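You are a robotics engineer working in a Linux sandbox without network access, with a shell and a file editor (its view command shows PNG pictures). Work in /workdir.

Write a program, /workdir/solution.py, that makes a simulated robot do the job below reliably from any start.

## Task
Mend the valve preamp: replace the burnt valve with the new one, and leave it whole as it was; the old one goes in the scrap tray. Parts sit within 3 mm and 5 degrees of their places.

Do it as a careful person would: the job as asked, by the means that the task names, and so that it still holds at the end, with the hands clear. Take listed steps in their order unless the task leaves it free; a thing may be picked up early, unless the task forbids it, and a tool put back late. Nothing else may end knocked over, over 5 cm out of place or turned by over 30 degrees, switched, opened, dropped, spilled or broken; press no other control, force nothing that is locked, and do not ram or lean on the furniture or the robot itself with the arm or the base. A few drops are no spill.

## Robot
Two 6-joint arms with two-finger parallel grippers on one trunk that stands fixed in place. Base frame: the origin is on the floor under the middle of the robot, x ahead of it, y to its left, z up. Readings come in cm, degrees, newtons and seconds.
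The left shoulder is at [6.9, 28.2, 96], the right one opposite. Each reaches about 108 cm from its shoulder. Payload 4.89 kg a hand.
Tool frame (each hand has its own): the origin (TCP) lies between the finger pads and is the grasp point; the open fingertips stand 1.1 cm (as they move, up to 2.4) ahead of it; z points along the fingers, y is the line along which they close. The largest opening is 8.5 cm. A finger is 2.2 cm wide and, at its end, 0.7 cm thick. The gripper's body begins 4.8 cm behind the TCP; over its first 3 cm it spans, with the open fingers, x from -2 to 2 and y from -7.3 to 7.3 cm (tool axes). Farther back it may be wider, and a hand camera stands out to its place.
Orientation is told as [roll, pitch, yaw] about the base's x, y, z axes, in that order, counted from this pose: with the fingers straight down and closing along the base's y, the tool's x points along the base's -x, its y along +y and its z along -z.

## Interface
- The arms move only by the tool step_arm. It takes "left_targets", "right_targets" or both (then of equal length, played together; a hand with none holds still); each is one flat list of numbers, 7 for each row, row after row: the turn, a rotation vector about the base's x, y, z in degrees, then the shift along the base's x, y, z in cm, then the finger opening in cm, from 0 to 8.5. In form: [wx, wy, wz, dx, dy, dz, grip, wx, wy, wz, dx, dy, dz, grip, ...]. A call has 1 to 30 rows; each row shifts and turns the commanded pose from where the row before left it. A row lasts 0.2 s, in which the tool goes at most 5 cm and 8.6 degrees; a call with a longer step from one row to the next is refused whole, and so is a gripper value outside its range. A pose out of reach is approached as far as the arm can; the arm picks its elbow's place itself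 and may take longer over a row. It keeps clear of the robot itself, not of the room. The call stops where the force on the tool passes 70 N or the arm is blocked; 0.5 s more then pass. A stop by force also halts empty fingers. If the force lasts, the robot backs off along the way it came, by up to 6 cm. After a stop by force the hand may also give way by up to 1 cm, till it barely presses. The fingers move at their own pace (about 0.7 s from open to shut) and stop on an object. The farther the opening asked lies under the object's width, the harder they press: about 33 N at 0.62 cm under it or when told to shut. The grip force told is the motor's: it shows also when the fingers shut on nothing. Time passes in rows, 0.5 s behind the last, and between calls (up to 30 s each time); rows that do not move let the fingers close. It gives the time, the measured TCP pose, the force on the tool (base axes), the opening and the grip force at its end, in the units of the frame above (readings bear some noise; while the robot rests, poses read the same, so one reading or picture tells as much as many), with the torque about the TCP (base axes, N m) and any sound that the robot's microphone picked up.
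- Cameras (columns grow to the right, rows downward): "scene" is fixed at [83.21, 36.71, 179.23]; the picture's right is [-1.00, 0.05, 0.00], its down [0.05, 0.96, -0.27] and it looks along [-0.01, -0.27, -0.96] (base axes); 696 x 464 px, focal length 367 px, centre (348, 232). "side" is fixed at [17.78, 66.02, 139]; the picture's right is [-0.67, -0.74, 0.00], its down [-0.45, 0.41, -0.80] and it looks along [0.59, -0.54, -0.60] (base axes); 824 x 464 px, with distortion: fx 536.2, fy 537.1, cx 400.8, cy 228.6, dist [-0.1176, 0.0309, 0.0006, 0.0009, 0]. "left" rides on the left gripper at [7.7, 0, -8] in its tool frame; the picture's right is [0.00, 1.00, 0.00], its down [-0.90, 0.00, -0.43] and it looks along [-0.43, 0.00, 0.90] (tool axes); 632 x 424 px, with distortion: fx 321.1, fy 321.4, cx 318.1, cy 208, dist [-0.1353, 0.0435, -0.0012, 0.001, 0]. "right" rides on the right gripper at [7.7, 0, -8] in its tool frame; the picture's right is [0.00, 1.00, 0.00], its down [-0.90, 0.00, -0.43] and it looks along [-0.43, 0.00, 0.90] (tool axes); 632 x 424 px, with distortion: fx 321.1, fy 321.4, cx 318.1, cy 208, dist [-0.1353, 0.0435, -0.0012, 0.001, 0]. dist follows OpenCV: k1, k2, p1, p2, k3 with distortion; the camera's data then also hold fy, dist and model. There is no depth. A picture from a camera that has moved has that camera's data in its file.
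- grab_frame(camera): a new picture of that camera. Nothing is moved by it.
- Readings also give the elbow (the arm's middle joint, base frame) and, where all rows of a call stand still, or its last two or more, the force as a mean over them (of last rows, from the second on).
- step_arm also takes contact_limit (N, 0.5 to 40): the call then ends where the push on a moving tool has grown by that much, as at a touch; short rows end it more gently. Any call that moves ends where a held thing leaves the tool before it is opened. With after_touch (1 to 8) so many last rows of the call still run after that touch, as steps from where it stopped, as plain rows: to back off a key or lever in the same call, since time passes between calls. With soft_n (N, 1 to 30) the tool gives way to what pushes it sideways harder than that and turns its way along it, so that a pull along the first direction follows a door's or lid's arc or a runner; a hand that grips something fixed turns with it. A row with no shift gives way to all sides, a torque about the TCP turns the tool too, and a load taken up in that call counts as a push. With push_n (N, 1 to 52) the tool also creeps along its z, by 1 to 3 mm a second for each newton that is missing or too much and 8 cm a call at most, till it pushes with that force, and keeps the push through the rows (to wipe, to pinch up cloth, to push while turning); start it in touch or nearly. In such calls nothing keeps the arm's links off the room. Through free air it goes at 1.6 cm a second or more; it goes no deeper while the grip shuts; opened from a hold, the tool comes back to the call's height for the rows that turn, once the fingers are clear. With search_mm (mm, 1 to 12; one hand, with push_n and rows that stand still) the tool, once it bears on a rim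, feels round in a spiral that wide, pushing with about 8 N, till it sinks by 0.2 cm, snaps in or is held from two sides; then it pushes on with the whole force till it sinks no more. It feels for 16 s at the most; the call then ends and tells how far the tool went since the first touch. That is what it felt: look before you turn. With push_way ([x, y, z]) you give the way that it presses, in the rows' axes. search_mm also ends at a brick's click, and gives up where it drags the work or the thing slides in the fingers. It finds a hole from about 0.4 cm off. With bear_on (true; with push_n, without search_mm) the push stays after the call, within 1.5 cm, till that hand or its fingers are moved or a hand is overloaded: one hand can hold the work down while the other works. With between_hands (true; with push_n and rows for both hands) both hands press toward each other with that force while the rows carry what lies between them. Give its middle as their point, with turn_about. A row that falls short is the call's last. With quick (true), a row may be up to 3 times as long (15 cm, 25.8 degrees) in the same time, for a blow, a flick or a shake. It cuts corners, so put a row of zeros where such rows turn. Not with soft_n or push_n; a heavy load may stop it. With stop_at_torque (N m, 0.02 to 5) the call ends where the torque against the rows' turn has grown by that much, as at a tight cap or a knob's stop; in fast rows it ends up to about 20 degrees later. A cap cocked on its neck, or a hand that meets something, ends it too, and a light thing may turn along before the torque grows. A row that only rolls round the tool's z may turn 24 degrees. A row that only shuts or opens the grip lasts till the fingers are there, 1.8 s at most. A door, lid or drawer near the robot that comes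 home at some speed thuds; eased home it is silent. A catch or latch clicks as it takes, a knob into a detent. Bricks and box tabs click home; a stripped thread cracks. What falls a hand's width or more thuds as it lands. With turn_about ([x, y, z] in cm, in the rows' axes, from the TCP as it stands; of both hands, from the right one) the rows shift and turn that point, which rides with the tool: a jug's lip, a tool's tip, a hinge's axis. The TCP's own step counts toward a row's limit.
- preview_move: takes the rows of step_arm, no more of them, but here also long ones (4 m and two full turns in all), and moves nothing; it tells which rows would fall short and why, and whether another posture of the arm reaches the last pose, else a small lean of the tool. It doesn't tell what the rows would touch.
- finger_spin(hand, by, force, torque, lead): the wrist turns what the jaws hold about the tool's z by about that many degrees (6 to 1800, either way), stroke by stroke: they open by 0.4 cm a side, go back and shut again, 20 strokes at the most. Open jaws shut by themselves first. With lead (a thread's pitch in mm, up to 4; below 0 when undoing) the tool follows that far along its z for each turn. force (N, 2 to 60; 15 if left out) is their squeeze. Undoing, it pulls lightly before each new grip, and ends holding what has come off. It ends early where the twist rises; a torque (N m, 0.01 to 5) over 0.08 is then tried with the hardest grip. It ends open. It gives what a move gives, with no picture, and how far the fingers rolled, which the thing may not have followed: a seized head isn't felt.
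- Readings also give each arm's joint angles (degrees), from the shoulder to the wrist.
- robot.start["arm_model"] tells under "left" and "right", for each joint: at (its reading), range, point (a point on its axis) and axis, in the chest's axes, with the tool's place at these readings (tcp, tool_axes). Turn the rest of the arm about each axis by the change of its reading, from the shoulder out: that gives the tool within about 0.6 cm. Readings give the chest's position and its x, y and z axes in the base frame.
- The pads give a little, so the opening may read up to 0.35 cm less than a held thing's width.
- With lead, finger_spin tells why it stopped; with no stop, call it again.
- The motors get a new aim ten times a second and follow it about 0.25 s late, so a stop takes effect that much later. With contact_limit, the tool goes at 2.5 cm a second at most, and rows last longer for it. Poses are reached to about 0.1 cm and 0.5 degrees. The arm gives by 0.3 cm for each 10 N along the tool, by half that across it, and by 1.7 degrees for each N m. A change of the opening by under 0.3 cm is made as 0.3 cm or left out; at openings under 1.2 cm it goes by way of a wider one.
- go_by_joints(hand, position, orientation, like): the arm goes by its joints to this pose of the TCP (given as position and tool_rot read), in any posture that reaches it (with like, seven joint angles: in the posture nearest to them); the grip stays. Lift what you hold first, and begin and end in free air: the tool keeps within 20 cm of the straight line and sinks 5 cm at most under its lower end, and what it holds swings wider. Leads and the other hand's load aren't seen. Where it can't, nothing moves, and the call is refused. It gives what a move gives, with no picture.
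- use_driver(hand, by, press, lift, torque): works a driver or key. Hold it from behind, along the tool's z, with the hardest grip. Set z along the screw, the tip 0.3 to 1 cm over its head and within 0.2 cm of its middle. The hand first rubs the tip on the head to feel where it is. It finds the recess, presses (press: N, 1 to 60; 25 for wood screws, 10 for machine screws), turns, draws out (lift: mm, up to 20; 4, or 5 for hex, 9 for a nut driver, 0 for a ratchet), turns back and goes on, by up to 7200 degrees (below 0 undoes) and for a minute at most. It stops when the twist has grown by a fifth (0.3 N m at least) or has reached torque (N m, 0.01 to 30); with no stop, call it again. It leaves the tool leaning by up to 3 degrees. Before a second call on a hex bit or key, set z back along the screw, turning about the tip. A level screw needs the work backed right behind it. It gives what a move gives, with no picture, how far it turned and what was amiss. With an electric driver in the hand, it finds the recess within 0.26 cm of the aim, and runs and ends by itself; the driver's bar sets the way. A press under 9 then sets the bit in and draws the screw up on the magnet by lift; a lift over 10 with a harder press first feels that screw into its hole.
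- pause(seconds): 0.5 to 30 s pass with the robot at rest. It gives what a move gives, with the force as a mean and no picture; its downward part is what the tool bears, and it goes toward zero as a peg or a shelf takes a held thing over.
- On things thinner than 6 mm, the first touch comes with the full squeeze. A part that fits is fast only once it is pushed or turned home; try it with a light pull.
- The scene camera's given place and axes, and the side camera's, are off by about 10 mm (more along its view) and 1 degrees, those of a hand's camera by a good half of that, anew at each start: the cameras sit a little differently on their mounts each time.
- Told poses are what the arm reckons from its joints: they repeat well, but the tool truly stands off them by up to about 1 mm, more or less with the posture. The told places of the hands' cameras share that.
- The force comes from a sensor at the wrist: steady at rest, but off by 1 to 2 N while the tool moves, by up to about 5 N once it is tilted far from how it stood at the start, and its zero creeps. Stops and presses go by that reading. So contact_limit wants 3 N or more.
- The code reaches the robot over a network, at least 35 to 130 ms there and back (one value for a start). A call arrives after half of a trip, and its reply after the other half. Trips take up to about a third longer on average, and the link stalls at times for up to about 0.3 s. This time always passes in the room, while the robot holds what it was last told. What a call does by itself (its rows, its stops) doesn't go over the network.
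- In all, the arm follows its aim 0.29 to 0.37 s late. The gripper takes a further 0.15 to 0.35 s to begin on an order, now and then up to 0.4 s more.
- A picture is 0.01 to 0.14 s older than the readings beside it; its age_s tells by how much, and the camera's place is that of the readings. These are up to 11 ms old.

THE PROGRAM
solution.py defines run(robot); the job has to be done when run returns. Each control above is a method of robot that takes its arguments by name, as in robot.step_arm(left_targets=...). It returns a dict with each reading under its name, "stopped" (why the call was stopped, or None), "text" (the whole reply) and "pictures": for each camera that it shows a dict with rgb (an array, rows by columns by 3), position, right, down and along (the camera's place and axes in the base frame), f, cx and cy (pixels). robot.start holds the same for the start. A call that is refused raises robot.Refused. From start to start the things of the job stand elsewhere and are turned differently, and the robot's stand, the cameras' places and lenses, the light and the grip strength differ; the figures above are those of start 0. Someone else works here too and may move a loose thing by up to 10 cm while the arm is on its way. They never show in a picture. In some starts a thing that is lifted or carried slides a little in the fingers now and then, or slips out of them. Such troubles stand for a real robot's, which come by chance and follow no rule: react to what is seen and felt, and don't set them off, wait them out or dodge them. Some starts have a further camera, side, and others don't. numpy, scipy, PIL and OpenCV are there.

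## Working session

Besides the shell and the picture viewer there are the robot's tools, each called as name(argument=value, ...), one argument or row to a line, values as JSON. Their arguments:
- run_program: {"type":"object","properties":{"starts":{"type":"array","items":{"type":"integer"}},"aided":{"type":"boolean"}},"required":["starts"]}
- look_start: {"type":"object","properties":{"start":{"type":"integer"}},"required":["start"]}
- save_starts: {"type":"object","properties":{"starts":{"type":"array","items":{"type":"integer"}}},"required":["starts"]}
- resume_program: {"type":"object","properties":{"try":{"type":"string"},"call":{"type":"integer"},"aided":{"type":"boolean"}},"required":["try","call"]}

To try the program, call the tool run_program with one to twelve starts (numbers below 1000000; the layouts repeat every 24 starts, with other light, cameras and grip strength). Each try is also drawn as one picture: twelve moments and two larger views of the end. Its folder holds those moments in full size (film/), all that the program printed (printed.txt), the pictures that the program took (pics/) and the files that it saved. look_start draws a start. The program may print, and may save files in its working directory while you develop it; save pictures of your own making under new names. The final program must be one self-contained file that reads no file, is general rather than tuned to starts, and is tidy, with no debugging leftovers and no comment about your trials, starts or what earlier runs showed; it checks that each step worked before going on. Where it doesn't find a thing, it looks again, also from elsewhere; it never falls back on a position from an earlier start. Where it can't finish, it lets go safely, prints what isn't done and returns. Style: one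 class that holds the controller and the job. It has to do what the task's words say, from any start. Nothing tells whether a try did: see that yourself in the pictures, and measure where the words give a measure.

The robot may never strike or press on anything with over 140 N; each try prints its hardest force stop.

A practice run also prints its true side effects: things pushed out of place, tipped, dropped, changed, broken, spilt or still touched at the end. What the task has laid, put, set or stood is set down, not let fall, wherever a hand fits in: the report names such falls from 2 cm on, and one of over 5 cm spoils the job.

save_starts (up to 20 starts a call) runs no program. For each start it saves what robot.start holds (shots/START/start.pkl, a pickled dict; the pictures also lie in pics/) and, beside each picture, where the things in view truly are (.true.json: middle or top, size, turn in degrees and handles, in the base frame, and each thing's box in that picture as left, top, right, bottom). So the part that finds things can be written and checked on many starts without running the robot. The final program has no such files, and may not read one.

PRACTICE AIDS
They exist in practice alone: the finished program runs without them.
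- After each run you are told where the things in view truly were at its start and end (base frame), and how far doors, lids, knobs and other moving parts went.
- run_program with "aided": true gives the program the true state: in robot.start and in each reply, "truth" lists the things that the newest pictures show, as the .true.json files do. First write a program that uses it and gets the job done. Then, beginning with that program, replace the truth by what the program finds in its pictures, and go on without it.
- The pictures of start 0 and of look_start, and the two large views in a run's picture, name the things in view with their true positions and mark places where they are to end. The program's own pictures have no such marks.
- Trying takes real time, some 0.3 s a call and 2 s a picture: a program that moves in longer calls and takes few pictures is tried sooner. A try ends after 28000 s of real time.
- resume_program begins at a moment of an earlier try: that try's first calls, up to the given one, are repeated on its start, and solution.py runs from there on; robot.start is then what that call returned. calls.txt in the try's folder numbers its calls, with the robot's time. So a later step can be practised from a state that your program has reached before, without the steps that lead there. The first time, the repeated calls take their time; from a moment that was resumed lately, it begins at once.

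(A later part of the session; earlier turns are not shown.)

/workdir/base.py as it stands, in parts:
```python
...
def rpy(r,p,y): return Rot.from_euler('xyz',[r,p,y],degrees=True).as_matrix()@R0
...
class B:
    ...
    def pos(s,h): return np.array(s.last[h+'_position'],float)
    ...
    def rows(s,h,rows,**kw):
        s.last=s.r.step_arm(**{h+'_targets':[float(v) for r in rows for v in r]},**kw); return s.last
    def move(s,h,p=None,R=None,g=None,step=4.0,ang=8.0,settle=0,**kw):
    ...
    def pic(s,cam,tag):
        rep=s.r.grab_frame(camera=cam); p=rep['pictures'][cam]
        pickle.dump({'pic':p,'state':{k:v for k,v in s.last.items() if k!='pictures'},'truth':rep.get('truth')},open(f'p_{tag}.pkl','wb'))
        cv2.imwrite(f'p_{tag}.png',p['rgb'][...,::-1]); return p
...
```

View /workdir/start0/pics/000_scene.png

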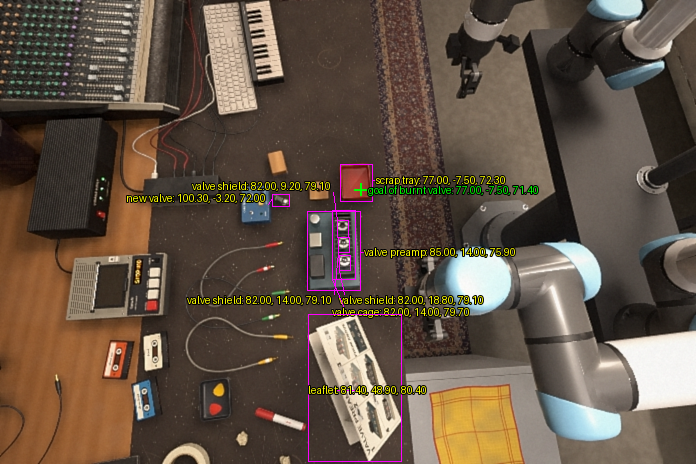

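```bash
cd /workdir && cat t/t2.py t/t4.py vm.py mont.py base.py; nproc; free -g; ls runs; ls runs/005_start22 runs/004_start22; cat tab.py; ./py tab.py
```

```text
from off import *
def solids(T): return [box(T,DECK-[.3,.3,.15]),box(T@frame(SOCKETS[1]),CAGE-[0,0,1.3]),box(T@frame((3.8,5.5,4.8)),(4.6,6.6,4.8)),box(T@frame((4,-2,4.8)),(3.4,3.6,3.4)),cylinder(T@frame((4.3,-8,4.8)),1.3,5)]
deck=np.vstack([rectangle(DECK[2]*Z,DECK,.15),rectangle(0*Z,DECK,.15,-1)])
cage=rectangle(SOCKETS[1]+CAGE[2]*Z,CAGE)
rings=np.vstack([circle(s+SHIELD_LENGTH*Z,r) for s in SOCKETS for r in (SHIELD_RADIUS,)])
out={}
for s in sorted(RUNS):
    j=job(s); V=views(s); t=time.time()
    T=pickle.load(open(RUNS[s]+'/amp.pkl','rb')) if s not in (36,39) else true_amp(s)@frame((3,-3,0),turn(Z,4))
    T,sh=j.fit(V,np.vstack([deck,cage]),T,(2,2,1,0,0,3),((56,6),(20,5),(6,4)),solids,HANDS)
    T,sh=j.fit(V,np.vstack([deck,cage,rings]),T,(2,2,1,0,0,3),((0,3),(0,2),(0,1.5)),solids,HANDS)
    D=np.linalg.inv(true_amp(s))@T
    print(s,round(sh,2),D[:3,3],round(float(heading(D[:3,0])),2),j.mount['left'],j.mount['right'],round(time.time()-t,1))
    out[s]=(T,j.mount)
pickle.dump(out,open('t/cal.pkl','wb'))
from off import *
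C=pickle.load(open('t/cal.pkl','rb'))
ims=[]
for s in (0,9,16,18,23,27,32,36):
    j=job(s); T,j.mount=C[s]
    V=views(s)
    for v in (V[2],V[8]):
        tip=j.fingertip(v.opening); pad=v.opening/2
        o=np.vstack([edge((x,sg*y,z),(x2,sg*y2,z2),step=.08) for sg in (-1,1) for (x,y,z),(x2,y2,z2) in (
            ((1.1,pad,tip),(1.1,pad,tip-3.75)),((1.1,pad+.65,tip),(1.1,pad+.65,tip-3.75)),((1.1,pad,tip),(-1.1,pad,tip)),((1.1,pad,tip),(1.1,pad+.65,tip)),((-1.1,pad,tip),(-1.1,pad,tip-3.75)))])
        v.rgb=255*(v.rgb/255)**.6
        im=draw(j,v,carry(v.tool,o[:,:3]),sc=2)
        c=j.project(v,carry(v.tool,np.array([[0,-pad,-.5],[0,pad,-.5]]))).astype(int)*2
        ims.append(np.hstack([np.pad(im,((0,200),(0,0),(0,0)))[y-120:y+120,x-85:x+85] for x,y in c]))
mont('v/a.png',ims[:12],4)
import sys,pickle,cv2,numpy as np
def mont(out,ims,cols,sc=1):
    ims=[cv2.resize(np.ascontiguousarray(i).astype('u1'),None,fx=sc,fy=sc,interpolation=cv2.INTER_CUBIC if sc>1 else cv2.INTER_AREA) for i in ims]
    H=max(i.shape[0] for i in ims); W=max(i.shape[1] for i in ims)
    ims=[cv2.copyMakeBorder(i if i.ndim==3 else np.dstack([i]*3),0,H-i.shape[0],0,W-i.shape[1],0) for i in ims]
    while len(ims)%cols: ims.append(np.zeros((H,W,3),np.uint8))
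    cv2.imwrite(out,np.vstack([np.hstack(ims[i:i+cols]) for i in range(0,len(ims),cols)])[...,::-1])
if __name__=='__main__':
    mont('v/a.png',[pickle.load(open(f,'rb'))['rgb'] for f in sys.argv[3:]],int(sys.argv[1]),float(sys.argv[2]))
import sys,cv2,numpy as np
# mont.py out cols scale files(optionally file:x0,y0,x1,y1)
out,cols,sc=sys.argv[1],int(sys.argv[2]),float(sys.argv[3]); ims=[]
for f in sys.argv[4:]:
    c=None
    if ':' in f: f,c=f.split(':'); c=[int(v) for v in c.split(',')]
    im=cv2.imread(f)
    if im is None: print('missing',f); continue
    if c: im=im[c[1]:c[3],c[0]:c[2]]
    im=cv2.resize(im,None,fx=sc,fy=sc,interpolation=cv2.INTER_CUBIC if sc>=1 else cv2.INTER_AREA)
    cv2.putText(im,'/'.join(f.split('/')[-2:])[-34:],(4,14),0,.45,(0,255,0),1); ims.append(im)
H=max(i.shape[0] for i in ims); W=max(i.shape[1] for i in ims)
ims=[cv2.copyMakeBorder(i,0,H-i.shape[0],0,W-i.shape[1],0) for i in ims]
while len(ims)%cols: ims.append(np.zeros((H,W,3),np.uint8))
cv2.imwrite(out,np.vstack([np.hstack(ims[i:i+cols]) for i in range(0,len(ims),cols)]))
import numpy as np, cv2, pickle
from scipy.spatial.transform import Rotation as Rot
R0=np.diag([-1.,1.,-1.])
def rpy(r,p,y): return Rot.from_euler('xyz',[r,p,y],degrees=True).as_matrix()@R0
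def rot(axis,deg):
    a=np.array(axis,float); return Rot.from_rotvec(a/np.linalg.norm(a)*np.radians(deg)).as_matrix()
class B:
    def __init__(s,robot):
        s.r=robot; s.last=robot.start; s.n=0
        s.grip={h:min(8.5,robot.start[h+'_width']) for h in('left','right')}
    def pos(s,h): return np.array(s.last[h+'_position'],float)
    def R(s,h): return rpy(*s.last[h+'_tool_rot'])
    def F(s,h): return np.array(s.last[h+'_wrist_force'],float)
    def show(s,h,tag=''):
        l=s.last
        print(tag,'t',l['t'],h,l[h+'_position'],l[h+'_tool_rot'],'F',l[h+'_wrist_force'],'T',l[h+'_wrist_torque'],'w',l[h+'_width'],l[h+'_grip_force'],'stop',l['stopped'],'J',l[h+'_joint angles'], [x for x in l['text'].split('\n') if not x.startswith(('left_','right_','chest','t:','truth','left joints','right joints'))])
    def rows(s,h,rows,**kw):
        s.last=s.r.step_arm(**{h+'_targets':[float(v) for r in rows for v in r]},**kw); return s.last
    def move(s,h,p=None,R=None,g=None,step=4.0,ang=8.0,settle=0,**kw):
        if g is not None: s.grip[h]=g
        p=s.pos(h) if p is None else np.array(p,float); R=s.R(h) if R is None else R
        d=p-s.pos(h); w=Rot.from_matrix(R@s.R(h).T).as_rotvec(degrees=True)
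        n=max(1,int(np.ceil(max(np.linalg.norm(d)/step,np.linalg.norm(w)/ang))))
        rows=[[*(w/n),*(d/n),s.grip[h]]]*n+[[0]*6+[s.grip[h]]]*settle
        for i in range(0,len(rows),30):
            s.rows(h,rows[i:i+30],**kw)
            if s.last['stopped']: break
        return s.last
    def setgrip(s,h,g):
        s.grip[h]=g; return s.rows(h,[[0]*6+[g]])
    def pic(s,cam,tag):
        rep=s.r.grab_frame(camera=cam); p=rep['pictures'][cam]
        pickle.dump({'pic':p,'state':{k:v for k,v in s.last.items() if k!='pictures'},'truth':rep.get('truth')},open(f'p_{tag}.pkl','wb'))
        cv2.imwrite(f'p_{tag}.png',p['rgb'][...,::-1]); return p
    def aim(s,h,target,dist,R):
        # camera axis through target
        cam=np.array([7.7,0,-8.]); al=np.array([-.43,0,.9026])
        return np.array(target)-R@(cam+al*dist)
2
               total        used        free      shared  buff/cache   available
Mem:               3           0           2           0           0           3
Swap:              0           0           0
003_start22
004_start22
005_start22
006_start22
007_start0
007_start4
007_start9
008_start25
008_start26
008_start27
008_start29
008_start30
008_start31
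008_start32
008_start34
008_start35
008_start36
008_start37
009_start16
009_start17
009_start18
009_start19
009_start20
009_start21
009_start22
009_start23
009_start38
009_start39
runs/004_start22:
calls.txt
film
film.png
p_a.pkl
p_a.png
p_b.pkl
p_b.png
p_c.pkl
p_c.png
p_d.pkl
p_d.png
p_e.pkl
p_e.png
p_f.pkl
p_f.png
p_g.pkl
p_g.png
pics
printed.txt
solution.py

runs/005_start22:
calls.txt
film
film.png
p_a.pkl
p_a.png
p_b.pkl
p_b.png
p_c.pkl
p_c.png
p_d.pkl
p_d.png
p_e.pkl
p_e.png
p_f.pkl
p_f.png
p_g.pkl
p_g.png
p_h.pkl
p_h.png
pics
printed.txt
solution.py
import json,glob,pickle
for s in range(40):
    T={}
    for f in glob.glob(f'shots/{s}/pics/*.true.json'):
        for t in json.load(open(f))['things']:
            if 'centre' in t: T[(t['name'],tuple(t['centre']))]=t
    d=pickle.load(open(f'shots/{s}/start.pkl','rb'))
    g=lambda n:[ (t['centre'],t.get('yaw'),t.get('tilt')) for k,t in T.items() if k[0]==n]
    print(s,len(d['pictures']),'amp',g('valve preamp'),'cage',g('valve cage'),'burnt',g('burnt valve'),'new',g('new valve'),'tray',g('scrap tray'), 'leaf',g('leaflet'))
    if s<5 or s==7: print('      ',sorted({k[0] for k in T}))
0 4 amp [([85.0, 14.0, 75.9], -90.0, 0)] cage [([82.0, 14.0, 79.7], -90.0, 0)] burnt [([82.0, 9.2, 79.0], -90.0, 0)] new [([100.3, -3.2, 72.0], 148.0, 90)] tray [([77.0, -7.5, 72.3], -90.0, 0)] leaf [([81.4, 48.9, 80.4], -70.0, 0)]
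       ['burnt valve', 'clear valve', 'leaflet', 'new valve', 'scrap tray', 'valve cage', 'valve preamp', 'valve shield']
1 4 amp [([90.0, 9.0, 75.9], -90.0, 0)] cage [([87.0, 9.0, 79.7], -90.0, 0)] burnt [([87.0, 4.2, 79.0], -90.0, 0)] new [([92.7, -10.3, 72.0], -54.0, 90)] tray [([82.0, -12.5, 72.3], -90.0, 0)] leaf [([88.2, 41.9, 80.4], -74.0, 0)]
       ['burnt valve', 'clear valve', 'leaflet', 'new valve', 'scrap tray', 'valve cage', 'valve preamp', 'valve shield']
2 4 amp [] cage [([82.0, 9.0, 79.7], -90.0, 0)] burnt [([82.0, 4.2, 79.0], -90.0, 0)] new [([93.2, -13.2, 72.0], -61.0, 90)] tray [([77.0, -12.5, 72.3], -90.0, 0)] leaf []
       ['burnt valve', 'clear valve', 'new valve', 'scrap tray', 'valve cage', 'valve shield']
3 4 amp [] cage [([82.0, 9.0, 79.7], -90.0, 0)] burnt [([82.0, 4.2, 79.0], -90.0, 0)] new [([96.0, -6.3, 72.0], 134.0, 90)] tray [([77.0, -12.5, 72.3], -90.0, 0)] leaf []
       ['burnt valve', 'clear valve', 'new valve', 'scrap tray', 'valve cage', 'valve shield']
4 4 amp [] cage [([47.0, 9.0, 79.7], -90.0, 0)] burnt [([47.0, 4.2, 79.0], -90.0, 0)] new [([65.5, 1.2, 72.0], -165.0, 90)] tray [] leaf [([47.5, 40.6, 80.4], -73.0, 0)]
       ['banded spare plug', 'burnt valve', 'clear valve', 'cord tester', 'felt cleaning block', 'leaflet', 'new valve', 'plain spare plug', 'test button', 'valve cage', 'valve holder', 'valve shield']
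5 4 amp [] cage [([87.0, 4.0, 79.7], -90.0, 0)] burnt [([87.0, -0.8, 79.0], -90.0, 0)] new [([77.9, 1.0, 72.0], -5.0, 90)] tray [([82.0, -17.5, 72.3], -90.0, 0)] leaf []
6 4 amp [] cage [([77.0, 4.0, 79.7], -90.0, 0)] burnt [([77.0, -0.8, 79.0], -90.0, 0)] new [([78.0, -26.3, 72.0], -148.0, 90)] tray [([70.9, -21.2, 72.3], -95.0, 0)] leaf [([77.8, 39.8, 80.4], -71.0, 0)]
7 4 amp [([80.0, 9.0, 75.9], -90.0, 0)] cage [([77.0, 9.0, 79.7], -90.0, 0)] burnt [([77.0, 4.2, 79.0], -90.0, 0)] new [([91.2, -8.0, 72.0], 107.0, 90)] tray [([72.0, -12.5, 72.3], -90.0, 0)] leaf [([76.8, 45.0, 80.4], -70.0, 0)]
       ['burnt valve', 'clear valve', 'leaflet', 'new valve', 'scrap tray', 'valve cage', 'valve holder', 'valve preamp', 'valve shield']
8 4 amp [] cage [([87.0, 14.0, 79.7], -90.0, 0)] burnt [([87.0, 9.2, 79.0], -90.0, 0)] new [([87.3, -13.1, 72.0], -142.0, 90)] tray [] leaf []
9 4 amp [] cage [([82.0, 4.0, 79.7], -90.0, 0)] burnt [([82.0, -0.8, 79.0], -90.0, 0)] new [([95.0, -11.6, 72.4], 37.0, 103)] tray [([77.0, -17.5, 72.3], -90.0, 0)] leaf []
10 4 amp [] cage [([87.0, 4.0, 79.7], -90.0, 0)] burnt [] new [([95.8, -24.9, 72.0], -53.0, 90)] tray [([82.0, -17.5, 72.3], -90.0, 0)] leaf [([86.7, 39.1, 80.4], -72.0, 0)]
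11 4 amp [] cage [([87.0, 14.0, 79.7], -90.0, 0)] burnt [([87.0, 9.2, 79.0], -90.0, 0)] new [([91.7, -10.9, 72.0], 74.0, 90)] tray [([82.0, -7.5, 72.3], -90.0, 0)] leaf []
12 4 amp [] cage [([87.0, 4.0, 79.7], -90.0, 0)] burnt [([87.0, -0.8, 79.0], -90.0, 0)] new [([79.3, 8.5, 72.0], -108.0, 90)] tray [] leaf [([86.2, 40.7, 80.4], -69.0, 0)]
13 4 amp [] cage [([77.0, 19.0, 79.7], -90.0, 0)] burnt [([77.0, 14.2, 79.0], -90.0, 0)] new [([70.1, 10.1, 72.0], -19.0, 90)] tray [([72.0, -2.5, 72.3], -90.0, 0)] leaf []
14 4 amp [([85.0, 9.0, 75.9], -90.0, 0)] cage [([82.0, 9.0, 79.7], -90.0, 0)] burnt [([82.0, 4.2, 79.0], -90.0, 0)] new [([91.7, -16.7, 72.1], -123.0, 90)] tray [([77.0, -12.5, 72.3], -90.0, 0)] leaf [([81.0, 43.2, 80.4], -68.0, 0)]
15 4 amp [] cage [([82.0, 9.0, 79.7], -90.0, 0)] burnt [([82.0, 4.2, 79.0], -90.0, 0)] new [([74.6, 11.2, 72.0], 34.0, 90)] tray [([77.0, -12.5, 72.3], -90.0, 0)] leaf [([81.7, 42.0, 80.4], -70.0, 0)]
16 4 amp [] cage [([87.0, 19.0, 79.7], -90.0, 0)] burnt [([87.0, 14.2, 79.0], -90.0, 0)] new [([96.5, 2.2, 72.0], -9.0, 90)] tray [([82.0, -2.5, 72.3], -90.0, 0)] leaf []
17 4 amp [] cage [([82.0, 9.0, 79.7], -90.0, 0)] burnt [] new [([73.6, 8.1, 72.0], -96.0, 90)] tray [([77.0, -12.5, 72.3], -90.0, 0)] leaf [([80.8, 44.0, 80.4], -70.0, 0)]
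18 4 amp [] cage [([82.0, 19.0, 79.7], -90.0, 0)] burnt [([82.0, 14.2, 79.0], -90.0, 0)] new [([75.3, 6.8, 72.0], -138.0, 90)] tray [([78.5, -0.9, 72.3], 0.0, 0)] leaf []
19 4 amp [] cage [([87.0, 14.0, 79.7], -90.0, 0)] burnt [([87.0, 9.2, 79.0], -90.0, 0)] new [([96.0, -13.2, 72.0], 87.0, 90)] tray [([82.0, -7.5, 72.3], -90.0, 0)] leaf [([86.7, 45.5, 80.4], -70.0, 0)]
20 4 amp [] cage [([77.0, 4.0, 79.7], -90.0, 0)] burnt [] new [([86.9, -18.5, 72.0], -28.0, 90)] tray [] leaf [([77.0, 39.5, 80.4], -70.0, 0)]
21 4 amp [] cage [([75.0, 8.5, 79.7], -135.0, 0)] burnt [([71.6, 5.1, 79.0], -135.0, 0)] new [([71.9, -8.6, 72.0], -34.0, 90)] tray [([57.7, -2.3, 72.3], -26.0, 0)] leaf []
22 4 amp [] cage [([82.0, 14.0, 79.7], -90.0, 0)] burnt [([82.0, 9.2, 79.0], -90.0, 0)] new [([86.1, -7.7, 72.0], 178.0, 90)] tray [] leaf [([81.3, 48.6, 80.4], -70.0, 0)]
23 4 amp [] cage [([82.0, 9.0, 79.7], -90.0, 0)] burnt [([82.0, 4.2, 79.0], -90.0, 0)] new [([97.1, 1.4, 72.0], 6.0, 90)] tray [([77.0, -12.5, 72.3], -90.0, 0)] leaf []
24 4 amp [([85.0, 14.0, 75.9], -90.0, 0)] cage [([82.0, 14.0, 79.7], -90.0, 0)] burnt [([82.0, 9.2, 79.0], -90.0, 0)] new [([100.3, -3.2, 72.0], 148.0, 90)] tray [] leaf [([81.4, 48.9, 80.4], -70.0, 0)]
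25 4 amp [([90.0, 9.0, 75.9], -90.0, 0)] cage [([87.0, 9.0, 79.7], -90.0, 0)] burnt [([87.0, 4.2, 79.0], -90.0, 0)] new [([92.7, -10.3, 72.0], -54.0, 90)] tray [] leaf [([88.1, 42.0, 80.4], -74.0, 0)]
26 4 amp [] cage [([82.0, 9.0, 79.7], -90.0, 0)] burnt [([82.0, 4.2, 79.0], -90.0, 0)] new [([93.2, -13.2, 72.0], -61.0, 90)] tray [] leaf [([83.3, 41.3, 80.4], -75.0, 0)]
27 4 amp [] cage [([82.0, 9.0, 79.7], -90.0, 0)] burnt [] new [([96.0, -6.3, 72.0], 134.0, 90)] tray [([77.0, -12.5, 72.3], -90.0, 0)] leaf []
28 4 amp [] cage [([47.0, 9.0, 79.7], -90.0, 0)] burnt [([47.0, 4.2, 79.0], -90.0, 0)] new [([65.5, 1.2, 72.0], -165.0, 90)] tray [] leaf []
29 4 amp [] cage [([87.0, 4.0, 79.7], -90.0, 0)] burnt [] new [([77.9, 1.0, 72.0], -5.0, 90)] tray [([82.0, -17.5, 72.3], -90.0, 0)] leaf [([86.6, 33.5, 80.4], -73.0, 0)]
30 4 amp [] cage [([77.0, 4.0, 79.7], -90.0, 0)] burnt [] new [([78.0, -26.3, 72.0], -148.0, 90)] tray [([70.9, -21.2, 72.3], -95.0, 0)] leaf []
31 4 amp [] cage [([77.0, 9.0, 79.7], -90.0, 0)] burnt [([77.0, 4.2, 79.0], -90.0, 0)] new [([91.2, -8.0, 72.0], 107.0, 90)] tray [([72.0, -12.5, 72.3], -90.0, 0)] leaf [([76.8, 45.0, 80.4], -70.0, 0)]
32 4 amp [] cage [([87.0, 14.0, 79.7], -90.0, 0)] burnt [([87.0, 9.2, 79.0], -90.0, 0)] new [([87.3, -13.1, 72.0], -142.0, 90)] tray [([80.4, -7.7, 72.3], -94.0, 0)] leaf [([86.9, 48.9, 80.4], -69.0, 0)]
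33 4 amp [] cage [([82.0, 4.0, 79.7], -90.0, 0)] burnt [([82.0, -0.8, 79.0], -90.0, 0)] new [([95.0, -11.6, 72.4], 37.0, 103)] tray [([77.0, -17.5, 72.3], -90.0, 0)] leaf [([81.2, 38.4, 80.4], -70.0, 0)]
34 4 amp [] cage [([87.0, 4.0, 79.7], -90.0, 0)] burnt [] new [([95.8, -24.9, 72.0], -53.0, 90)] tray [] leaf []
35 4 amp [] cage [([87.0, 14.0, 79.7], -90.0, 0)] burnt [] new [([91.7, -10.9, 72.0], 74.0, 90)] tray [] leaf [([88.6, 50.0, 80.4], -78.0, 0)]
36 4 amp [] cage [([87.0, 4.0, 79.7], -90.0, 0)] burnt [([87.0, -0.8, 79.0], -90.0, 0)] new [([79.3, 8.5, 72.0], -108.0, 90)] tray [([82.0, -17.5, 72.3], -90.0, 0)] leaf [([86.2, 40.7, 80.4], -69.0, 0)]
37 4 amp [([80.0, 19.0, 75.9], -90.0, 0)] cage [([77.0, 19.0, 79.7], -90.0, 0)] burnt [([77.0, 14.2, 79.0], -90.0, 0)] new [([70.1, 10.1, 72.0], -19.0, 90)] tray [([72.0, -2.5, 72.3], -90.0, 0)] leaf [([81.7, 51.9, 80.4], -90.0, 0)]
38 4 amp [] cage [([82.0, 9.0, 79.7], -90.0, 0)] burnt [([82.0, 4.2, 79.0], -90.0, 0)] new [([91.7, -16.7, 72.1], -123.0, 90)] tray [] leaf []
39 4 amp [([85.0, 9.0, 75.9], -90.0, 0)] cage [([82.0, 9.0, 79.7], -90.0, 0)] burnt [([82.0, 4.2, 79.0], -90.0, 0)] new [([74.6, 11.2, 72.0], 34.0, 90)] tray [([77.0, -12.5, 72.3], -90.0, 0)] leaf [([81.7, 42.0, 80.4], -70.0, 0)]
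```

```bash
cd /workdir && cat e2.py e3.py; cut -c1-150 runs/005_start22/calls.txt | sed -n '1,90p' | awk '{print}' | cut -c1-110 | tail -48; tail -30 runs/005_start22/printed.txt | cut -c1-260
```

```text
def lift(b,h,n,dz):
    for i in range(n):
        b.rows(h,[[0,0,0,0,0,dz,b.grip[h]]]); l=b.last
        print('   ',l[h+'_position'],l[h+'_wrist_force'],l[h+'_wrist_torque'],l[h+'_width'],l['stopped'],[x for x in l['text'].split('\n') if not x.startswith(('left','right','chest','t:','truth'))])
def run(robot):
    b=B(robot); h='left'
    R=rpy(0,0,-90)
    b.move(h,[78,14,98],R); b.show(h)
    b.move(h,[82,14,88],R); b.show(h); b.pic(h,'a')
    b.move(h,[82,14,82],R,contact_limit=8); b.show(h)
    b.setgrip(h,4.6); b.show(h); b.pic(h,'b')
    lift(b,h,8,.2)
    b.move(h,[82,14,91.5],R); b.show(h); b.pic(h,'c')
    b.move(h,[72,14,91.5],R); b.show(h)
    b.move(h,[72,14,79],R); b.show(h)
    b.move(h,[72,14,76.5],R,contact_limit=4); b.show(h)
    b.setgrip(h,8.5); b.move(h,[72,14,92],R); b.show(h)
    R=rpy(0,0,0)
    b.move(h,[84,11,90],R); b.pic(h,'d')
    b.move(h,[82,9.2,87],R,g=4.0); b.pic(h,'e')
    b.move(h,[82,9.2,82],R,contact_limit=8); b.show(h)
    b.setgrip(h,2.2); b.show(h); b.pic(h,'f')
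    lift(b,h,10,.2)
    b.move(h,[82,9.2,90],R); b.show(h); b.pic(h,'g')
    print(b.last['truth'])
def lift(b,h,n,dz):
    for i in range(n):
        b.rows(h,[[0,0,0,0,0,dz,b.grip[h]]]); l=b.last
        print('   ',l[h+'_position'],l[h+'_wrist_force'],l[h+'_wrist_torque'],l[h+'_width'],l['stopped'],[x for x in l['text'].split('\n') if not x.startswith(('left','right','chest','t:','truth'))])
def run(robot):
    b=B(robot); h='left'; b.grip[h]=2.2
    R=rpy(0,0,0)
    b.move(h,[82,-1,90],R); b.move(h,[83,-0.5,79],R); b.move(h,[83,-0.5,76.5],R,contact_limit=3); b.show(h)
    b.setgrip(h,4.5); b.move(h,[83,-0.5,88],R); b.show(h)
    b.move(h,[82,9.2,86],R,g=8.5); b.pic(h,'a')
    R2=rpy(0,-30,0)
    b.move(h,b.aim(h,[82,9.2,78.5],17,R2),R2); b.show(h); b.pic(h,'b')
    b.move(h,[82,9.2,86],R,g=3.6)
    b.move(h,[82,9.2,81.2],R,contact_limit=8); b.show(h)
    b.setgrip(h,1.4); b.show(h); b.pic(h,'c')
    lift(b,h,12,.1)
    b.move(h,[82,9.2,88],R); b.show(h); b.pic(h,'d')
    b.move(h,[77,-7.5,88],R); b.show(h); b.pic(h,'e')
    b.move(h,[77,-7.5,78],R); b.move(h,[77,-7.5,75.5],R,contact_limit=3); b.show(h)
    b.setgrip(h,4.5); b.move(h,[77,-7.5,88],R); b.show(h); b.pic(h,'f')
    b.move(h,[88,9.2,88],R,g=8.5); b.show(h)
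    b.move(h,[88,9.2,85],R,g=8.5); b.show(h); b.pic(h,'g')
    b.move(h,[88,9.2,90],R,g=8.5); b.show(h)
    R=rpy(0,0,90)
    b.move(h,[82,9.2,90],R,g=8.5); b.show(h)
    b.move(h,[82,11.2,85],R,g=8.5); b.show(h); b.pic(h,'h')
    b.move(h,[82,9.2,90],R,g=8.5); b.show(h)
34 41.3 s step_arm
35 42.2 s step_arm
36 43.1 s step_arm
37 44.0 s step_arm
38 44.9 s step_arm
39 46.0 s step_arm
40 47.5 s step_arm
41 48.8 s step_arm
42 50.5 s step_arm
43 52.0 s step_arm
44 53.2 s step_arm
45 54.6 s step_arm
46 54.6 s grab_frame
47 56.2 s step_arm
48 56.2 s grab_frame
49 58.4 s step_arm
50 61.0 s step_arm
51 63.0 s step_arm
52 63.1 s grab_frame
53 64.0 s step_arm
54 64.9 s step_arm
55 65.8 s step_arm
56 66.7 s step_arm
57 67.6 s step_arm
58 68.5 s step_arm
59 69.4 s step_arm
60 70.3 s step_arm
61 71.2 s step_arm
62 72.1 s step_arm
63 73.0 s step_arm
64 73.9 s step_arm
65 75.0 s step_arm
66 75.1 s grab_frame
67 76.8 s step_arm
68 76.9 s grab_frame
69 78.4 s step_arm
70 80.0 s step_arm
71 81.5 s step_arm
72 82.8 s step_arm
73 82.9 s grab_frame
74 84.6 s step_arm
75 85.5 s step_arm
76 85.6 s grab_frame
77 86.7 s step_arm
78 89.8 s step_arm
79 90.9 s step_arm
80 91.0 s grab_frame
81 92.1 s step_arm
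 t 50.5 left [83.03, -0.54, 77.19] [0.0, -0.1, 0.1] F [0.1, 0.0, 1.3] T [0.02, 0.01, 0.03] w 2.89 19.2 stop stopped in row 1 (left hand): the force on the tool changed by as much as was asked; the commanded pose now lies on the row's line, as far along as the 
 t 53.2 left [82.98, -0.46, 87.95] [0.0, -0.1, 0.1] F [-0.1, 0.2, 0.2] T [0.01, -0.04, -0.01] w 4.51 0.0 stop None J [20.1, 62.7, 0.0, 32.1, 94.9, 90.0, 20.2] []
 t 56.2 left [78.71, 9.23, 85.01] [0.2, -29.9, 0.0] F [1.8, 2.1, 1.5] T [-0.23, 0.35, -0.13] w 8.51 0.0 stop None J [17.3, 43.5, 0.0, 87.4, 159.6, 98.7, 15.1] []
 t 61.0 left [82.01, 9.17, 81.13] [0.3, 0.2, 0.1] F [0.0, 0.3, 0.7] T [-0.03, -0.01, 0.0] w 3.63 0.1 stop None J [14.1, 56.2, 0.0, 55.1, 111.1, 90.2, 14.2] []
 t 63.0 left [82.03, 9.24, 81.17] [0.4, 0.2, 0.1] F [-1.5, 3.1, 0.6] T [0.03, 0.02, 0.01] w 2.07 19.6 stop None J [14.1, 56.2, 0.0, 55.1, 111.0, 90.4, 14.2] []
    [82.03, 9.24, 81.17] [-0.9, 3.3, 0.5] [-0.01, 0.03, 0.0] 2.07 None []
    [82.03, 9.24, 81.17] [-0.6, 3.3, -1.2] [-0.04, -0.01, 0.0] 2.07 None []
    [82.03, 9.24, 81.17] [-0.1, 2.8, -3.7] [-0.01, -0.01, -0.02] 2.07 None []
    [82.03, 9.24, 81.17] [0.6, 2.7, -5.0] [-0.02, 0.0, -0.04] 2.07 None []
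    [82.06, 9.14, 81.7] [0.0, 0.9, 0.8] [0.02, 0.03, -0.01] 2.07 None ['heard: pop']
    [82.07, 9.18, 81.76] [0.2, 0.0, -0.1] [0.02, 0.03, -0.02] 2.07 None []
    [82.07, 9.16, 81.89] [0.4, -0.2, 0.1] [0.04, 0.03, -0.02] 2.07 None []
    [82.09, 9.18, 81.98] [0.0, 0.3, 0.0] [-0.03, -0.02, -0.02] 2.07 None []
    [82.08, 9.17, 82.08] [0.1, 0.0, -0.3] [0.01, 0.01, -0.01] 2.07 None []
    [82.08, 9.18, 82.18] [0.0, 0.2, -0.4] [-0.02, 0.0, -0.03] 2.07 None []
    [82.11, 9.19, 82.27] [0.1, 0.7, -0.4] [-0.08, 0.02, -0.02] 2.07 None []
    [82.08, 9.19, 82.39] [0.4, 0.0, -0.2] [0.03, 0.06, -0.02] 2.07 None []
 t 75.0 left [81.92, 9.12, 87.92] [0.0, 0.0, 0.1] F [0.1, 0.2, -0.2] T [-0.01, 0.01, -0.02] w 2.07 19.1 stop None J [14.1, 52.4, 0.0, 52.1, 104.5, 89.9, 14.2] []
 t 76.8 left [77.02, -7.37, 88.05] [0.0, 0.0, 0.1] F [0.4, 0.3, 0.1] T [0.0, 0.05, 0.01] w 2.07 19.2 stop None J [25.9, 59.5, 0.0, 38.4, 97.9, 90.0, 26.0] []
 t 80.0 left [76.98, -7.51, 76.56] [0.0, -0.1, 0.1] F [0.4, -0.2, 1.8] T [0.05, 0.03, 0.03] w 2.07 18.9 stop stopped in row 1 (left hand): the force on the tool changed by as much as was asked; the commanded pose now lies on the row's line, as far along as the
 t 82.8 left [77.07, -7.53, 87.99] [0.0, 0.0, 0.1] F [0.4, -0.4, -0.5] T [0.07, 0.05, 0.0] w 4.48 0.0 stop None J [26.0, 59.8, 0.0, 37.9, 97.7, 90.0, 26.1] []
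 t 84.6 left [87.97, 9.22, 88.06] [-0.2, 0.0, -0.4] F [0.2, 0.1, 0.4] T [0.0, 0.01, 0.02] w 8.47 0.1 stop None J [13.0, 63.8, 0.0, 29.8, 93.7, 89.8, 12.6] []
 t 85.5 left [88.01, 9.18, 85.02] [-0.1, 0.0, 0.1] F [0.3, 0.2, 0.7] T [-0.01, 0.03, 0.02] w 8.47 0.0 stop None J [13.1, 64.7, 0.0, 32.6, 97.3, 89.9, 13.2] []
 t 86.7 left [88.02, 9.19, 89.91] [-0.1, -0.1, 0.1] F [0.1, -0.1, -0.1] T [0.04, 0.0, 0.0] w 8.47 0.2 stop None J [13.1, 63.6, 0.0, 27.5, 91.2, 89.9, 13.2] []
 t 89.8 left [81.98, 9.2, 90.09] [0.1, 0.0, 89.8] F [0.7, 0.4, 0.3] T [-0.03, 0.08, 0.01] w 8.47 0.0 stop None J [14.0, 51.7, 0.0, 50.2, 101.8, 89.9, 103.8] []
 t 90.9 left [82.05, 11.16, 84.96] [0.2, 0.1, 90.2] F [0.4, -0.5, 0.6] T [0.09, 0.04, 0.0] w 8.47 0.0 stop None J [12.6, 52.9, 0.0, 55.7, 108.4, 89.9, 102.8] []
 t 92.1 left [82.05, 9.26, 89.98] [0.1, 0.0, 90.2] F [0.4, 0.6, 0.3] T [-0.07, 0.05, -0.01] w 8.47 0.1 stop None J [14.0, 51.7, 0.0, 50.2, 101.8, 90.0, 104.2] []
```

```bash
cd /workdir && cat > e5.py <<'E'
def extra(l): return [x[:330] for x in l['text'].split('\n') if not x.startswith(('left','right','chest','t:','truth'))]
def sh(b,h,tag=''):
    l=b.last; print(tag,l[h+'_position'],l[h+'_tool_rot'],l[h+'_wrist_force'],l[h+'_wrist_torque'],l[h+'_width'],l[h+'_grip_force'],(l['stopped'] or '')[:70],extra(l))
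def run(robot):
    b=B(robot); h='left'; b.grip[h]=1.4
    R=rpy(0,0,0)
    for off in (0,.1,.2,.35):
        b.move(h,[82+off,9.2,83],R)
        b.move(h,[82+off,9.2,80.5],R,step=.25,contact_limit=3); sh(b,h,f'off {off} touch')
        if off==0:
            for i in range(9):
                b.rows(h,[[0,0,0,0,0,-.1,1.4]]); sh(b,h,'   ')
            b.move(h,[82,9.2,83],R,step=.5); sh(b,h,'out')
        else:
            b.rows(h,[[0,0,0,0,0,0,1.4]]*2,push_n=15,search_mm=5); sh(b,h,'   search')
            b.move(h,b.pos(h)+[0,0,2],R,step=.5); sh(b,h,'out')
    b.pic(h,'a')
    print([t for t in b.r.grab_frame(camera='scene')['truth'] if 'burnt' in t['name']])
E
cat base.py e5.py > solution.py
```

```text
(no output)
```

resume_program(
  try="005_start22",
  call=65,
  aided=true,
)

```text
start 22: the program ran to its end; ended at 136 s after 26 calls; force stops 0; side effects: valve burnt is still touched; picture: runs/010_start22/film.png
truly, at the start (base frame, cm): clear valve middle [82.0, 18.8, 79.0], turned -90.0 degrees; clear valve middle [82.0, 14.0, 79.0], turned -90.0 degrees; new valve middle [86.1, -7.7, 72.0], turned 178.0 degrees; valve shield middle [82.0, 18.8, 79.1], turned -90.0 degrees; valve shield middle [82.0, 14.0, 79.1], turned -90.0 degrees; valve shield middle [82.0, 9.2, 79.1], turned -90.0 degrees; valve cage middle [82.0, 14.0, 79.7], turned -90.0 degrees; burnt valve middle [82.0, 9.2, 79.0], turned -90.0 degrees; scrap tray top [77.0, -7.5, 71.4], turned -90.0 degrees; leaflet middle [81.3, 48.6, 80.4], turned -70.0 degrees
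truly, at the end (base frame, cm): clear valve middle [82.0, 18.8, 79.0], turned -90.0 degrees; clear valve middle [82.0, 14.0, 79.0], turned -90.0 degrees; new valve middle [86.1, -7.7, 72.0], turned 178.0 degrees; valve shield middle [82.0, 18.8, 79.1], turned -90.0 degrees; valve shield middle [82.0, 14.0, 79.1], turned -90.0 degrees; valve shield middle [83.0, -0.6, 74.3], turned -90.0 degrees; valve cage middle [72.0, 14.0, 74.9], turned -90.0 degrees; burnt valve middle [82.0, 9.2, 81.1], turned -81.0 degrees; scrap tray top [77.0, -7.5, 71.4], turned -90.0 degrees; valve preamp middle [85.0, 14.0, 75.9], turned -90.0 degrees; valve holder middle [90.0, -5.2, 71.7], turned -74.0 degrees; scrap tray middle [77.0, -7.5, 72.3], turned -90.0 degrees; plain spare plug middle [102.9, 10.8, 71.4], turned -82.0 degrees; test button middle [103.2, -1.5, 74.6], slid to -0.0 (shut 0.0, open 0.2); plain spare plug middle [101.2, 25.1, 71.4], turned -87.0 degrees; cord tester middle [105.0, -1.5, 72.6], turned -90.0 degrees
truly, parts that move: test button slides from 0 (shut) to 2 (open) mm: -0 at the start, -0 to -0 on the way, -0 at the end
 2.07 19.8  []
    [82.08, 9.26, 81.25] [0.0, -0.1, -0.4] [-3.5, 1.6, 17.7] [0.06, 0.18, 0.01] 2.07 19.2  []
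out [81.98, 9.14, 82.14] [-0.2, 0.2, 0.1] [0.6, 0.3, -0.3] [-0.02, 0.05, -0.02] 2.07 19.0  []
off 0.1 touch [82.11, 9.15, 81.75] [0.1, -0.1, 0.1] [0.1, -0.3, 0.0] [0.07, 0.01, 0.01] 2.07 19.5 stopped in row 7 (left hand): the force on the tool changed by as much ["stopped in row 7 (left hand): the force on the tool changed by as much as was asked; the commanded pose now lies on the row's line, as far along as the tool got"]
   search [82.22, 9.34, 81.09] [-0.5, -0.2, -1.5] [0.3, -6.5, 9.1] [-0.22, 0.03, 0.02] 2.07 19.3  ['the left tool went since the first touch: [0.13, 0.12, -0.16]']
out [82.17, 9.64, 82.64] [0.6, 0.4, 0.1] [0.7, 0.2, -0.7] [-0.01, 0.07, 0.01] 2.07 20.0  []
off 0.2 touch [82.17, 9.29, 81.44] [-0.1, -0.3, 0.1] [0.5, 0.0, -0.1] [0.12, 0.01, 0.0] 2.07 19.9 stopped in row 9 (left hand): the force on the tool changed by as much ["stopped in row 9 (left hand): the force on the tool changed by as much as was asked; the commanded pose now lies on the row's line, as far along as the tool got"]
   search [81.91, 9.17, 81.11] [0.8, -1.2, 0.2] [2.0, 1.1, 1.2] [0.09, 0.04, -0.01] 2.07 20.0 stopped in row 2 (left hand): it sank and bears again, or is held from ['the left tool went since the first touch: [-0.26, -0.09, 0.0]', 'stopped in row 2 (left hand): it sank and bears again, or is held from two sides; the commanded pose is now the measured one']
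out [81.86, 9.16, 83.08] [-0.3, 0.0, 0.2] [0.2, 0.1, -0.4] [-0.01, 0.01, 0.0] 2.07 20.1  []
off 0.35 touch [82.38, 9.16, 81.64] [0.2, 0.2, -0.3] [0.2, -0.1, 0.7] [0.03, 0.03, 0.02] 2.07 19.9 stopped in row 8 (left hand): the force on the tool changed by as much ["stopped in row 8 (left hand): the force on the tool changed by as much as was asked; the commanded pose now lies on the row's line, as far along as the tool got"]
   search [82.14, 9.3, 81.06] [-0.1, 0.3, 0.2] [0.2, -0.2, 1.2] [-0.02, 0.04, 0.01] 2.07 19.3 stopped in row 2 (left hand): it sank and bears again, or is held from ['the left tool went since the first touch: [-0.28, 0.14, -0.59]', 'stopped in row 2 (left hand): it sank and bears again, or is held from two sides; the commanded pose is now the measured one']
out [82.14, 9.31, 82.99] [-0.1, 0.2, 0.2] [0.4, -0.1, -0.7] [0.02, 0.04, -0.02] 2.07 19.2  []
[{'name': 'burnt valve', 'centre': [82.0, 9.2, 81.1], 'size': [2.1, 2.1, 6.0], 'yaw': -81.0, 'tilt': 0, 'foot_top_z': [78.1, 84.1]}]
```

```bash
cd /workdir && cut -c1-250 runs/010_start22/printed.txt | head -24
```

```text
off 0 touch [82.03, 9.26, 81.28] [0.0, 0.0, -0.4] [0.4, 0.0, 1.3] [0.02, 0.04, 0.01] 2.07 19.6 stopped in row 10 (left hand): the force on the tool changed by as muc ["stopped in row 10 (left hand): the force on the tool changed by as much as was ask
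    [82.03, 9.26, 81.27] [0.0, -0.1, -0.4] [0.3, 0.2, 2.7] [0.0, 0.02, 0.02] 2.07 19.0  []
    [82.04, 9.26, 81.27] [0.0, -0.1, -0.4] [0.0, 0.3, 4.6] [0.02, 0.07, 0.02] 2.07 19.5  []
    [82.04, 9.26, 81.27] [0.0, -0.1, -0.4] [-0.5, 0.6, 6.7] [0.01, 0.08, 0.02] 2.07 19.5  []
    [82.05, 9.26, 81.27] [0.0, -0.1, -0.4] [-1.1, 0.7, 8.6] [0.03, 0.08, 0.03] 2.07 20.0  []
    [82.06, 9.26, 81.26] [0.0, -0.1, -0.4] [-1.3, 0.8, 10.3] [0.06, 0.12, 0.01] 2.07 19.8  []
    [82.07, 9.26, 81.26] [0.0, -0.1, -0.4] [-2.0, 1.0, 12.3] [0.07, 0.12, 0.02] 2.07 19.7  []
    [82.07, 9.26, 81.26] [0.0, -0.1, -0.4] [-2.5, 1.4, 13.9] [0.03, 0.17, 0.01] 2.07 19.7  []
    [82.08, 9.26, 81.26] [0.0, -0.1, -0.4] [-3.2, 1.5, 15.8] [0.05, 0.17, 0.02] 2.07 19.8  []
    [82.08, 9.26, 81.25] [0.0, -0.1, -0.4] [-3.5, 1.6, 17.7] [0.06, 0.18, 0.01] 2.07 19.2  []
out [81.98, 9.14, 82.14] [-0.2, 0.2, 0.1] [0.6, 0.3, -0.3] [-0.02, 0.05, -0.02] 2.07 19.0  []
off 0.1 touch [82.11, 9.15, 81.75] [0.1, -0.1, 0.1] [0.1, -0.3, 0.0] [0.07, 0.01, 0.01] 2.07 19.5 stopped in row 7 (left hand): the force on the tool changed by as much ["stopped in row 7 (left hand): the force on the tool changed by as much as was a
   search [82.22, 9.34, 81.09] [-0.5, -0.2, -1.5] [0.3, -6.5, 9.1] [-0.22, 0.03, 0.02] 2.07 19.3  ['the left tool went since the first touch: [0.13, 0.12, -0.16]']
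out [82.17, 9.64, 82.64] [0.6, 0.4, 0.1] [0.7, 0.2, -0.7] [-0.01, 0.07, 0.01] 2.07 20.0  []
off 0.2 touch [82.17, 9.29, 81.44] [-0.1, -0.3, 0.1] [0.5, 0.0, -0.1] [0.12, 0.01, 0.0] 2.07 19.9 stopped in row 9 (left hand): the force on the tool changed by as much ["stopped in row 9 (left hand): the force on the tool changed by as much as was a
   search [81.91, 9.17, 81.11] [0.8, -1.2, 0.2] [2.0, 1.1, 1.2] [0.09, 0.04, -0.01] 2.07 20.0 stopped in row 2 (left hand): it sank and bears again, or is held from ['the left tool went since the first touch: [-0.26, -0.09, 0.0]', 'stopped in row 2 (
out [81.86, 9.16, 83.08] [-0.3, 0.0, 0.2] [0.2, 0.1, -0.4] [-0.01, 0.01, 0.0] 2.07 20.1  []
off 0.35 touch [82.38, 9.16, 81.64] [0.2, 0.2, -0.3] [0.2, -0.1, 0.7] [0.03, 0.03, 0.02] 2.07 19.9 stopped in row 8 (left hand): the force on the tool changed by as much ["stopped in row 8 (left hand): the force on the tool changed by as much as was 
   search [82.14, 9.3, 81.06] [-0.1, 0.3, 0.2] [0.2, -0.2, 1.2] [-0.02, 0.04, 0.01] 2.07 19.3 stopped in row 2 (left hand): it sank and bears again, or is held from ['the left tool went since the first touch: [-0.28, 0.14, -0.59]', 'stopped in row 2 
out [82.14, 9.31, 82.99] [-0.1, 0.2, 0.2] [0.4, -0.1, -0.7] [0.02, 0.04, -0.02] 2.07 19.2  []
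[{'name': 'burnt valve', 'centre': [82.0, 9.2, 81.1], 'size': [2.1, 2.1, 6.0], 'yaw': -81.0, 'tilt': 0, 'foot_top_z': [78.1, 84.1]}]
```

```bash
cd /workdir && cat > ex.py <<'E'
def extra(l): return [x[:200] for x in l['text'].split('\n') if not x.startswith(('left','right','chest','t:','truth','stopped'))]
def sh(b,h,tag=''):
    l=b.last; print(tag,l[h+'_position'],l[h+'_tool_rot'],l[h+'_wrist_force'],l[h+'_wrist_torque'],l[h+'_width'],l[h+'_grip_force'],(l['stopped'] or '')[28:80],extra(l))
def tr(b,name): print('   TRUTH',[(t['centre'],t['yaw'],t['tilt']) for t in b.r.grab_frame(camera='left')['truth'] if name in t['name']])
E
cat > e5.py <<'E'
def run(robot):
    b=B(robot); h='left'; g=b.grip[h]=0
    R=rpy(0,0,0)
    b.move(h,[82,9.2,83],R); tr(b,'burnt')
    b.move(h,[82,9.2,80.5],R,step=.25,contact_limit=3); sh(b,h,f'touch'); tr(b,'burnt')
    for i in range(10):
        b.rows(h,[[0,0,0,0,0,-.2,g]]); sh(b,h,'   ')
    tr(b,'burnt')
    for i in range(14):
        b.rows(h,[[0,0,0,0,0,.2,g]]); sh(b,h,'   ')
    tr(b,'burnt')
E
cat base.py ex.py e5.py > solution.py
```

```text
(no output)
```

resume_program(
  try="005_start22",
  call=65,
  aided=true,
)

```text
start 22: the program ran to its end; ended at 101 s after 30 calls; force stops 0; side effects: valve burnt is still touched; picture: runs/011_start22/film.png
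truly, at the start (base frame, cm): clear valve middle [82.0, 18.8, 79.0], turned -90.0 degrees; clear valve middle [82.0, 14.0, 79.0], turned -90.0 degrees; new valve middle [86.1, -7.7, 72.0], turned 178.0 degrees; valve shield middle [82.0, 18.8, 79.1], turned -90.0 degrees; valve shield middle [82.0, 14.0, 79.1], turned -90.0 degrees; valve shield middle [82.0, 9.2, 79.1], turned -90.0 degrees; valve cage middle [82.0, 14.0, 79.7], turned -90.0 degrees; burnt valve middle [82.0, 9.2, 79.0], turned -90.0 degrees; scrap tray top [77.0, -7.5, 71.4], turned -90.0 degrees; leaflet middle [81.3, 48.6, 80.4], turned -70.0 degrees
truly, at the end (base frame, cm): clear valve middle [82.0, 18.8, 79.0], turned -90.0 degrees; clear valve middle [82.0, 14.0, 79.0], turned -90.0 degrees; new valve middle [86.1, -7.7, 72.0], turned 178.0 degrees; valve shield middle [82.0, 18.8, 79.1], turned -90.0 degrees; valve shield middle [82.0, 14.0, 79.1], turned -90.0 degrees; valve shield middle [83.0, -0.6, 74.3], turned -90.0 degrees; valve cage middle [72.0, 14.0, 74.9], turned -90.0 degrees; burnt valve middle [82.0, 9.1, 80.1], turned -91.0 degrees; scrap tray top [77.0, -7.5, 71.4], turned -90.0 degrees; valve preamp middle [85.0, 14.0, 75.9], turned -90.0 degrees; valve holder middle [90.0, -5.2, 71.7], turned -74.0 degrees; scrap tray middle [77.0, -7.5, 72.3], turned -90.0 degrees; plain spare plug middle [102.9, 10.8, 71.4], turned -82.0 degrees; test button middle [103.2, -1.5, 74.6], slid to -0.0 (shut 0.0, open 0.2); plain spare plug middle [101.2, 25.1, 71.4], turned -87.0 degrees; cord tester middle [105.0, -1.5, 72.6], turned -90.0 degrees
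truly, parts that move: test button slides from 0 (shut) to 2 (open) mm: -0 at the start, -0 to -0 on the way, -0 at the end
28] [0.0, 0.0, -0.4] [0.5, -0.1, 1.2] [0.05, 0.02, 0.02] 2.07 32.8 ): the force on the tool changed by as much as was a []
   TRUTH [([82.0, 9.2, 79.1], -90.0, 0)]
    [82.02, 9.26, 81.27] [0.0, 0.0, -0.4] [-0.5, 0.1, 4.5] [0.05, 0.02, 0.02] 2.07 32.4  []
    [82.03, 9.25, 81.27] [0.0, 0.0, -0.4] [-1.0, 0.6, 8.0] [0.02, 0.09, 0.02] 2.07 32.8  []
    [82.04, 9.26, 81.26] [0.0, 0.0, -0.4] [-2.1, 0.8, 11.6] [0.1, 0.16, 0.02] 2.07 32.8  []
    [82.06, 9.26, 81.26] [0.0, 0.0, -0.4] [-3.2, 1.4, 15.0] [0.08, 0.18, 0.01] 2.07 32.6  []
    [82.06, 9.26, 81.25] [0.0, 0.0, -0.4] [-4.2, 1.7, 18.7] [0.1, 0.26, 0.02] 2.07 32.1  []
    [82.09, 9.25, 81.24] [0.0, -0.1, -0.4] [-5.1, 2.1, 22.3] [0.09, 0.24, 0.02] 2.07 32.4  []
    [82.05, 9.28, 81.13] [0.1, -0.3, -0.4] [-8.7, 5.0, 25.4] [0.12, 0.16, 0.03] 2.07 32.8  ['heard: snap']
    [82.05, 9.28, 81.13] [0.1, -0.2, -0.4] [-9.5, 5.3, 28.3] [0.13, 0.15, 0.02] 2.07 32.7  []
    [82.06, 9.27, 81.11] [0.1, -0.2, -0.4] [-9.7, 5.7, 31.6] [0.13, 0.27, 0.02] 2.07 32.2  []
    [82.08, 9.27, 81.02] [0.1, -0.3, -0.4] [-9.2, 5.6, 31.5] [0.13, 0.22, 0.02] 2.07 32.6  []
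   TRUTH [([82.0, 9.2, 79.0], -91.0, 0)]
    [82.08, 9.28, 81.01] [0.0, -0.2, -0.4] [-7.9, 3.2, 29.4] [0.12, 0.22, 0.0] 2.07 32.5  []
    [82.09, 9.28, 81.01] [0.0, -0.2, -0.4] [-6.4, 2.9, 25.9] [0.08, 0.23, 0.01] 2.07 32.5  []
    [82.09, 9.28, 81.01] [0.0, -0.2, -0.4] [-6.1, 2.2, 22.4] [0.12, 0.16, 0.0] 2.07 32.3  []
    [82.08, 9.28, 81.01] [0.1, -0.3, -0.4] [-2.3, 2.5, 18.4] [0.1, 0.13, 0.03] 2.07 32.2  []
    [82.09, 9.28, 81.01] [0.0, -0.2, -0.4] [-3.9, 1.6, 14.9] [0.1, 0.1, -0.02] 2.07 32.9  []
    [82.08, 9.28, 81.01] [0.0, -0.2, -0.4] [-0.1, 1.7, 10.9] [0.09, 0.07, -0.01] 2.07 32.7  []
    [82.09, 9.28, 81.01] [0.0, -0.2, -0.4] [-1.7, 1.0, 7.8] [0.06, 0.02, 0.0] 2.07 32.3  []
    [82.08, 9.28, 81.01] [0.0, -0.2, -0.4] [1.9, 0.8, 3.6] [0.1, 0.0, 0.0] 2.07 32.5  []
    [82.09, 9.28, 81.01] [0.0, -0.1, -0.4] [0.6, 0.1, 0.5] [0.06, -0.02, 0.0] 2.07 32.2  []
    [82.08, 9.28, 81.01] [0.0, -0.2, -0.4] [3.7, 0.5, -3.7] [0.04, -0.11, 0.01] 2.07 32.4  []
    [82.08, 9.26, 81.46] [-0.1, 0.0, -0.4] [1.4, 0.5, 0.1] [0.03, -0.03, 0.01] 2.07 32.8  ['heard: pop']
    [82.06, 9.23, 81.69] [-0.1, 0.0, -0.4] [0.2, 0.0, -0.1] [0.02, 0.02, 0.01] 2.07 32.9  []
    [82.04, 9.23, 81.9] [-0.1, 0.0, -0.4] [0.1, 0.3, 0.1] [-0.04, 0.01, 0.01] 2.07 32.2  []
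    [82.04, 9.22, 82.1] [-0.1, 0.0, -0.4] [0.6, 0.1, -0.2] [-0.01, 0.06, 0.0] 2.07 32.9  []
   TRUTH [([82.0, 9.1, 80.1], -91.0, 0)]
```

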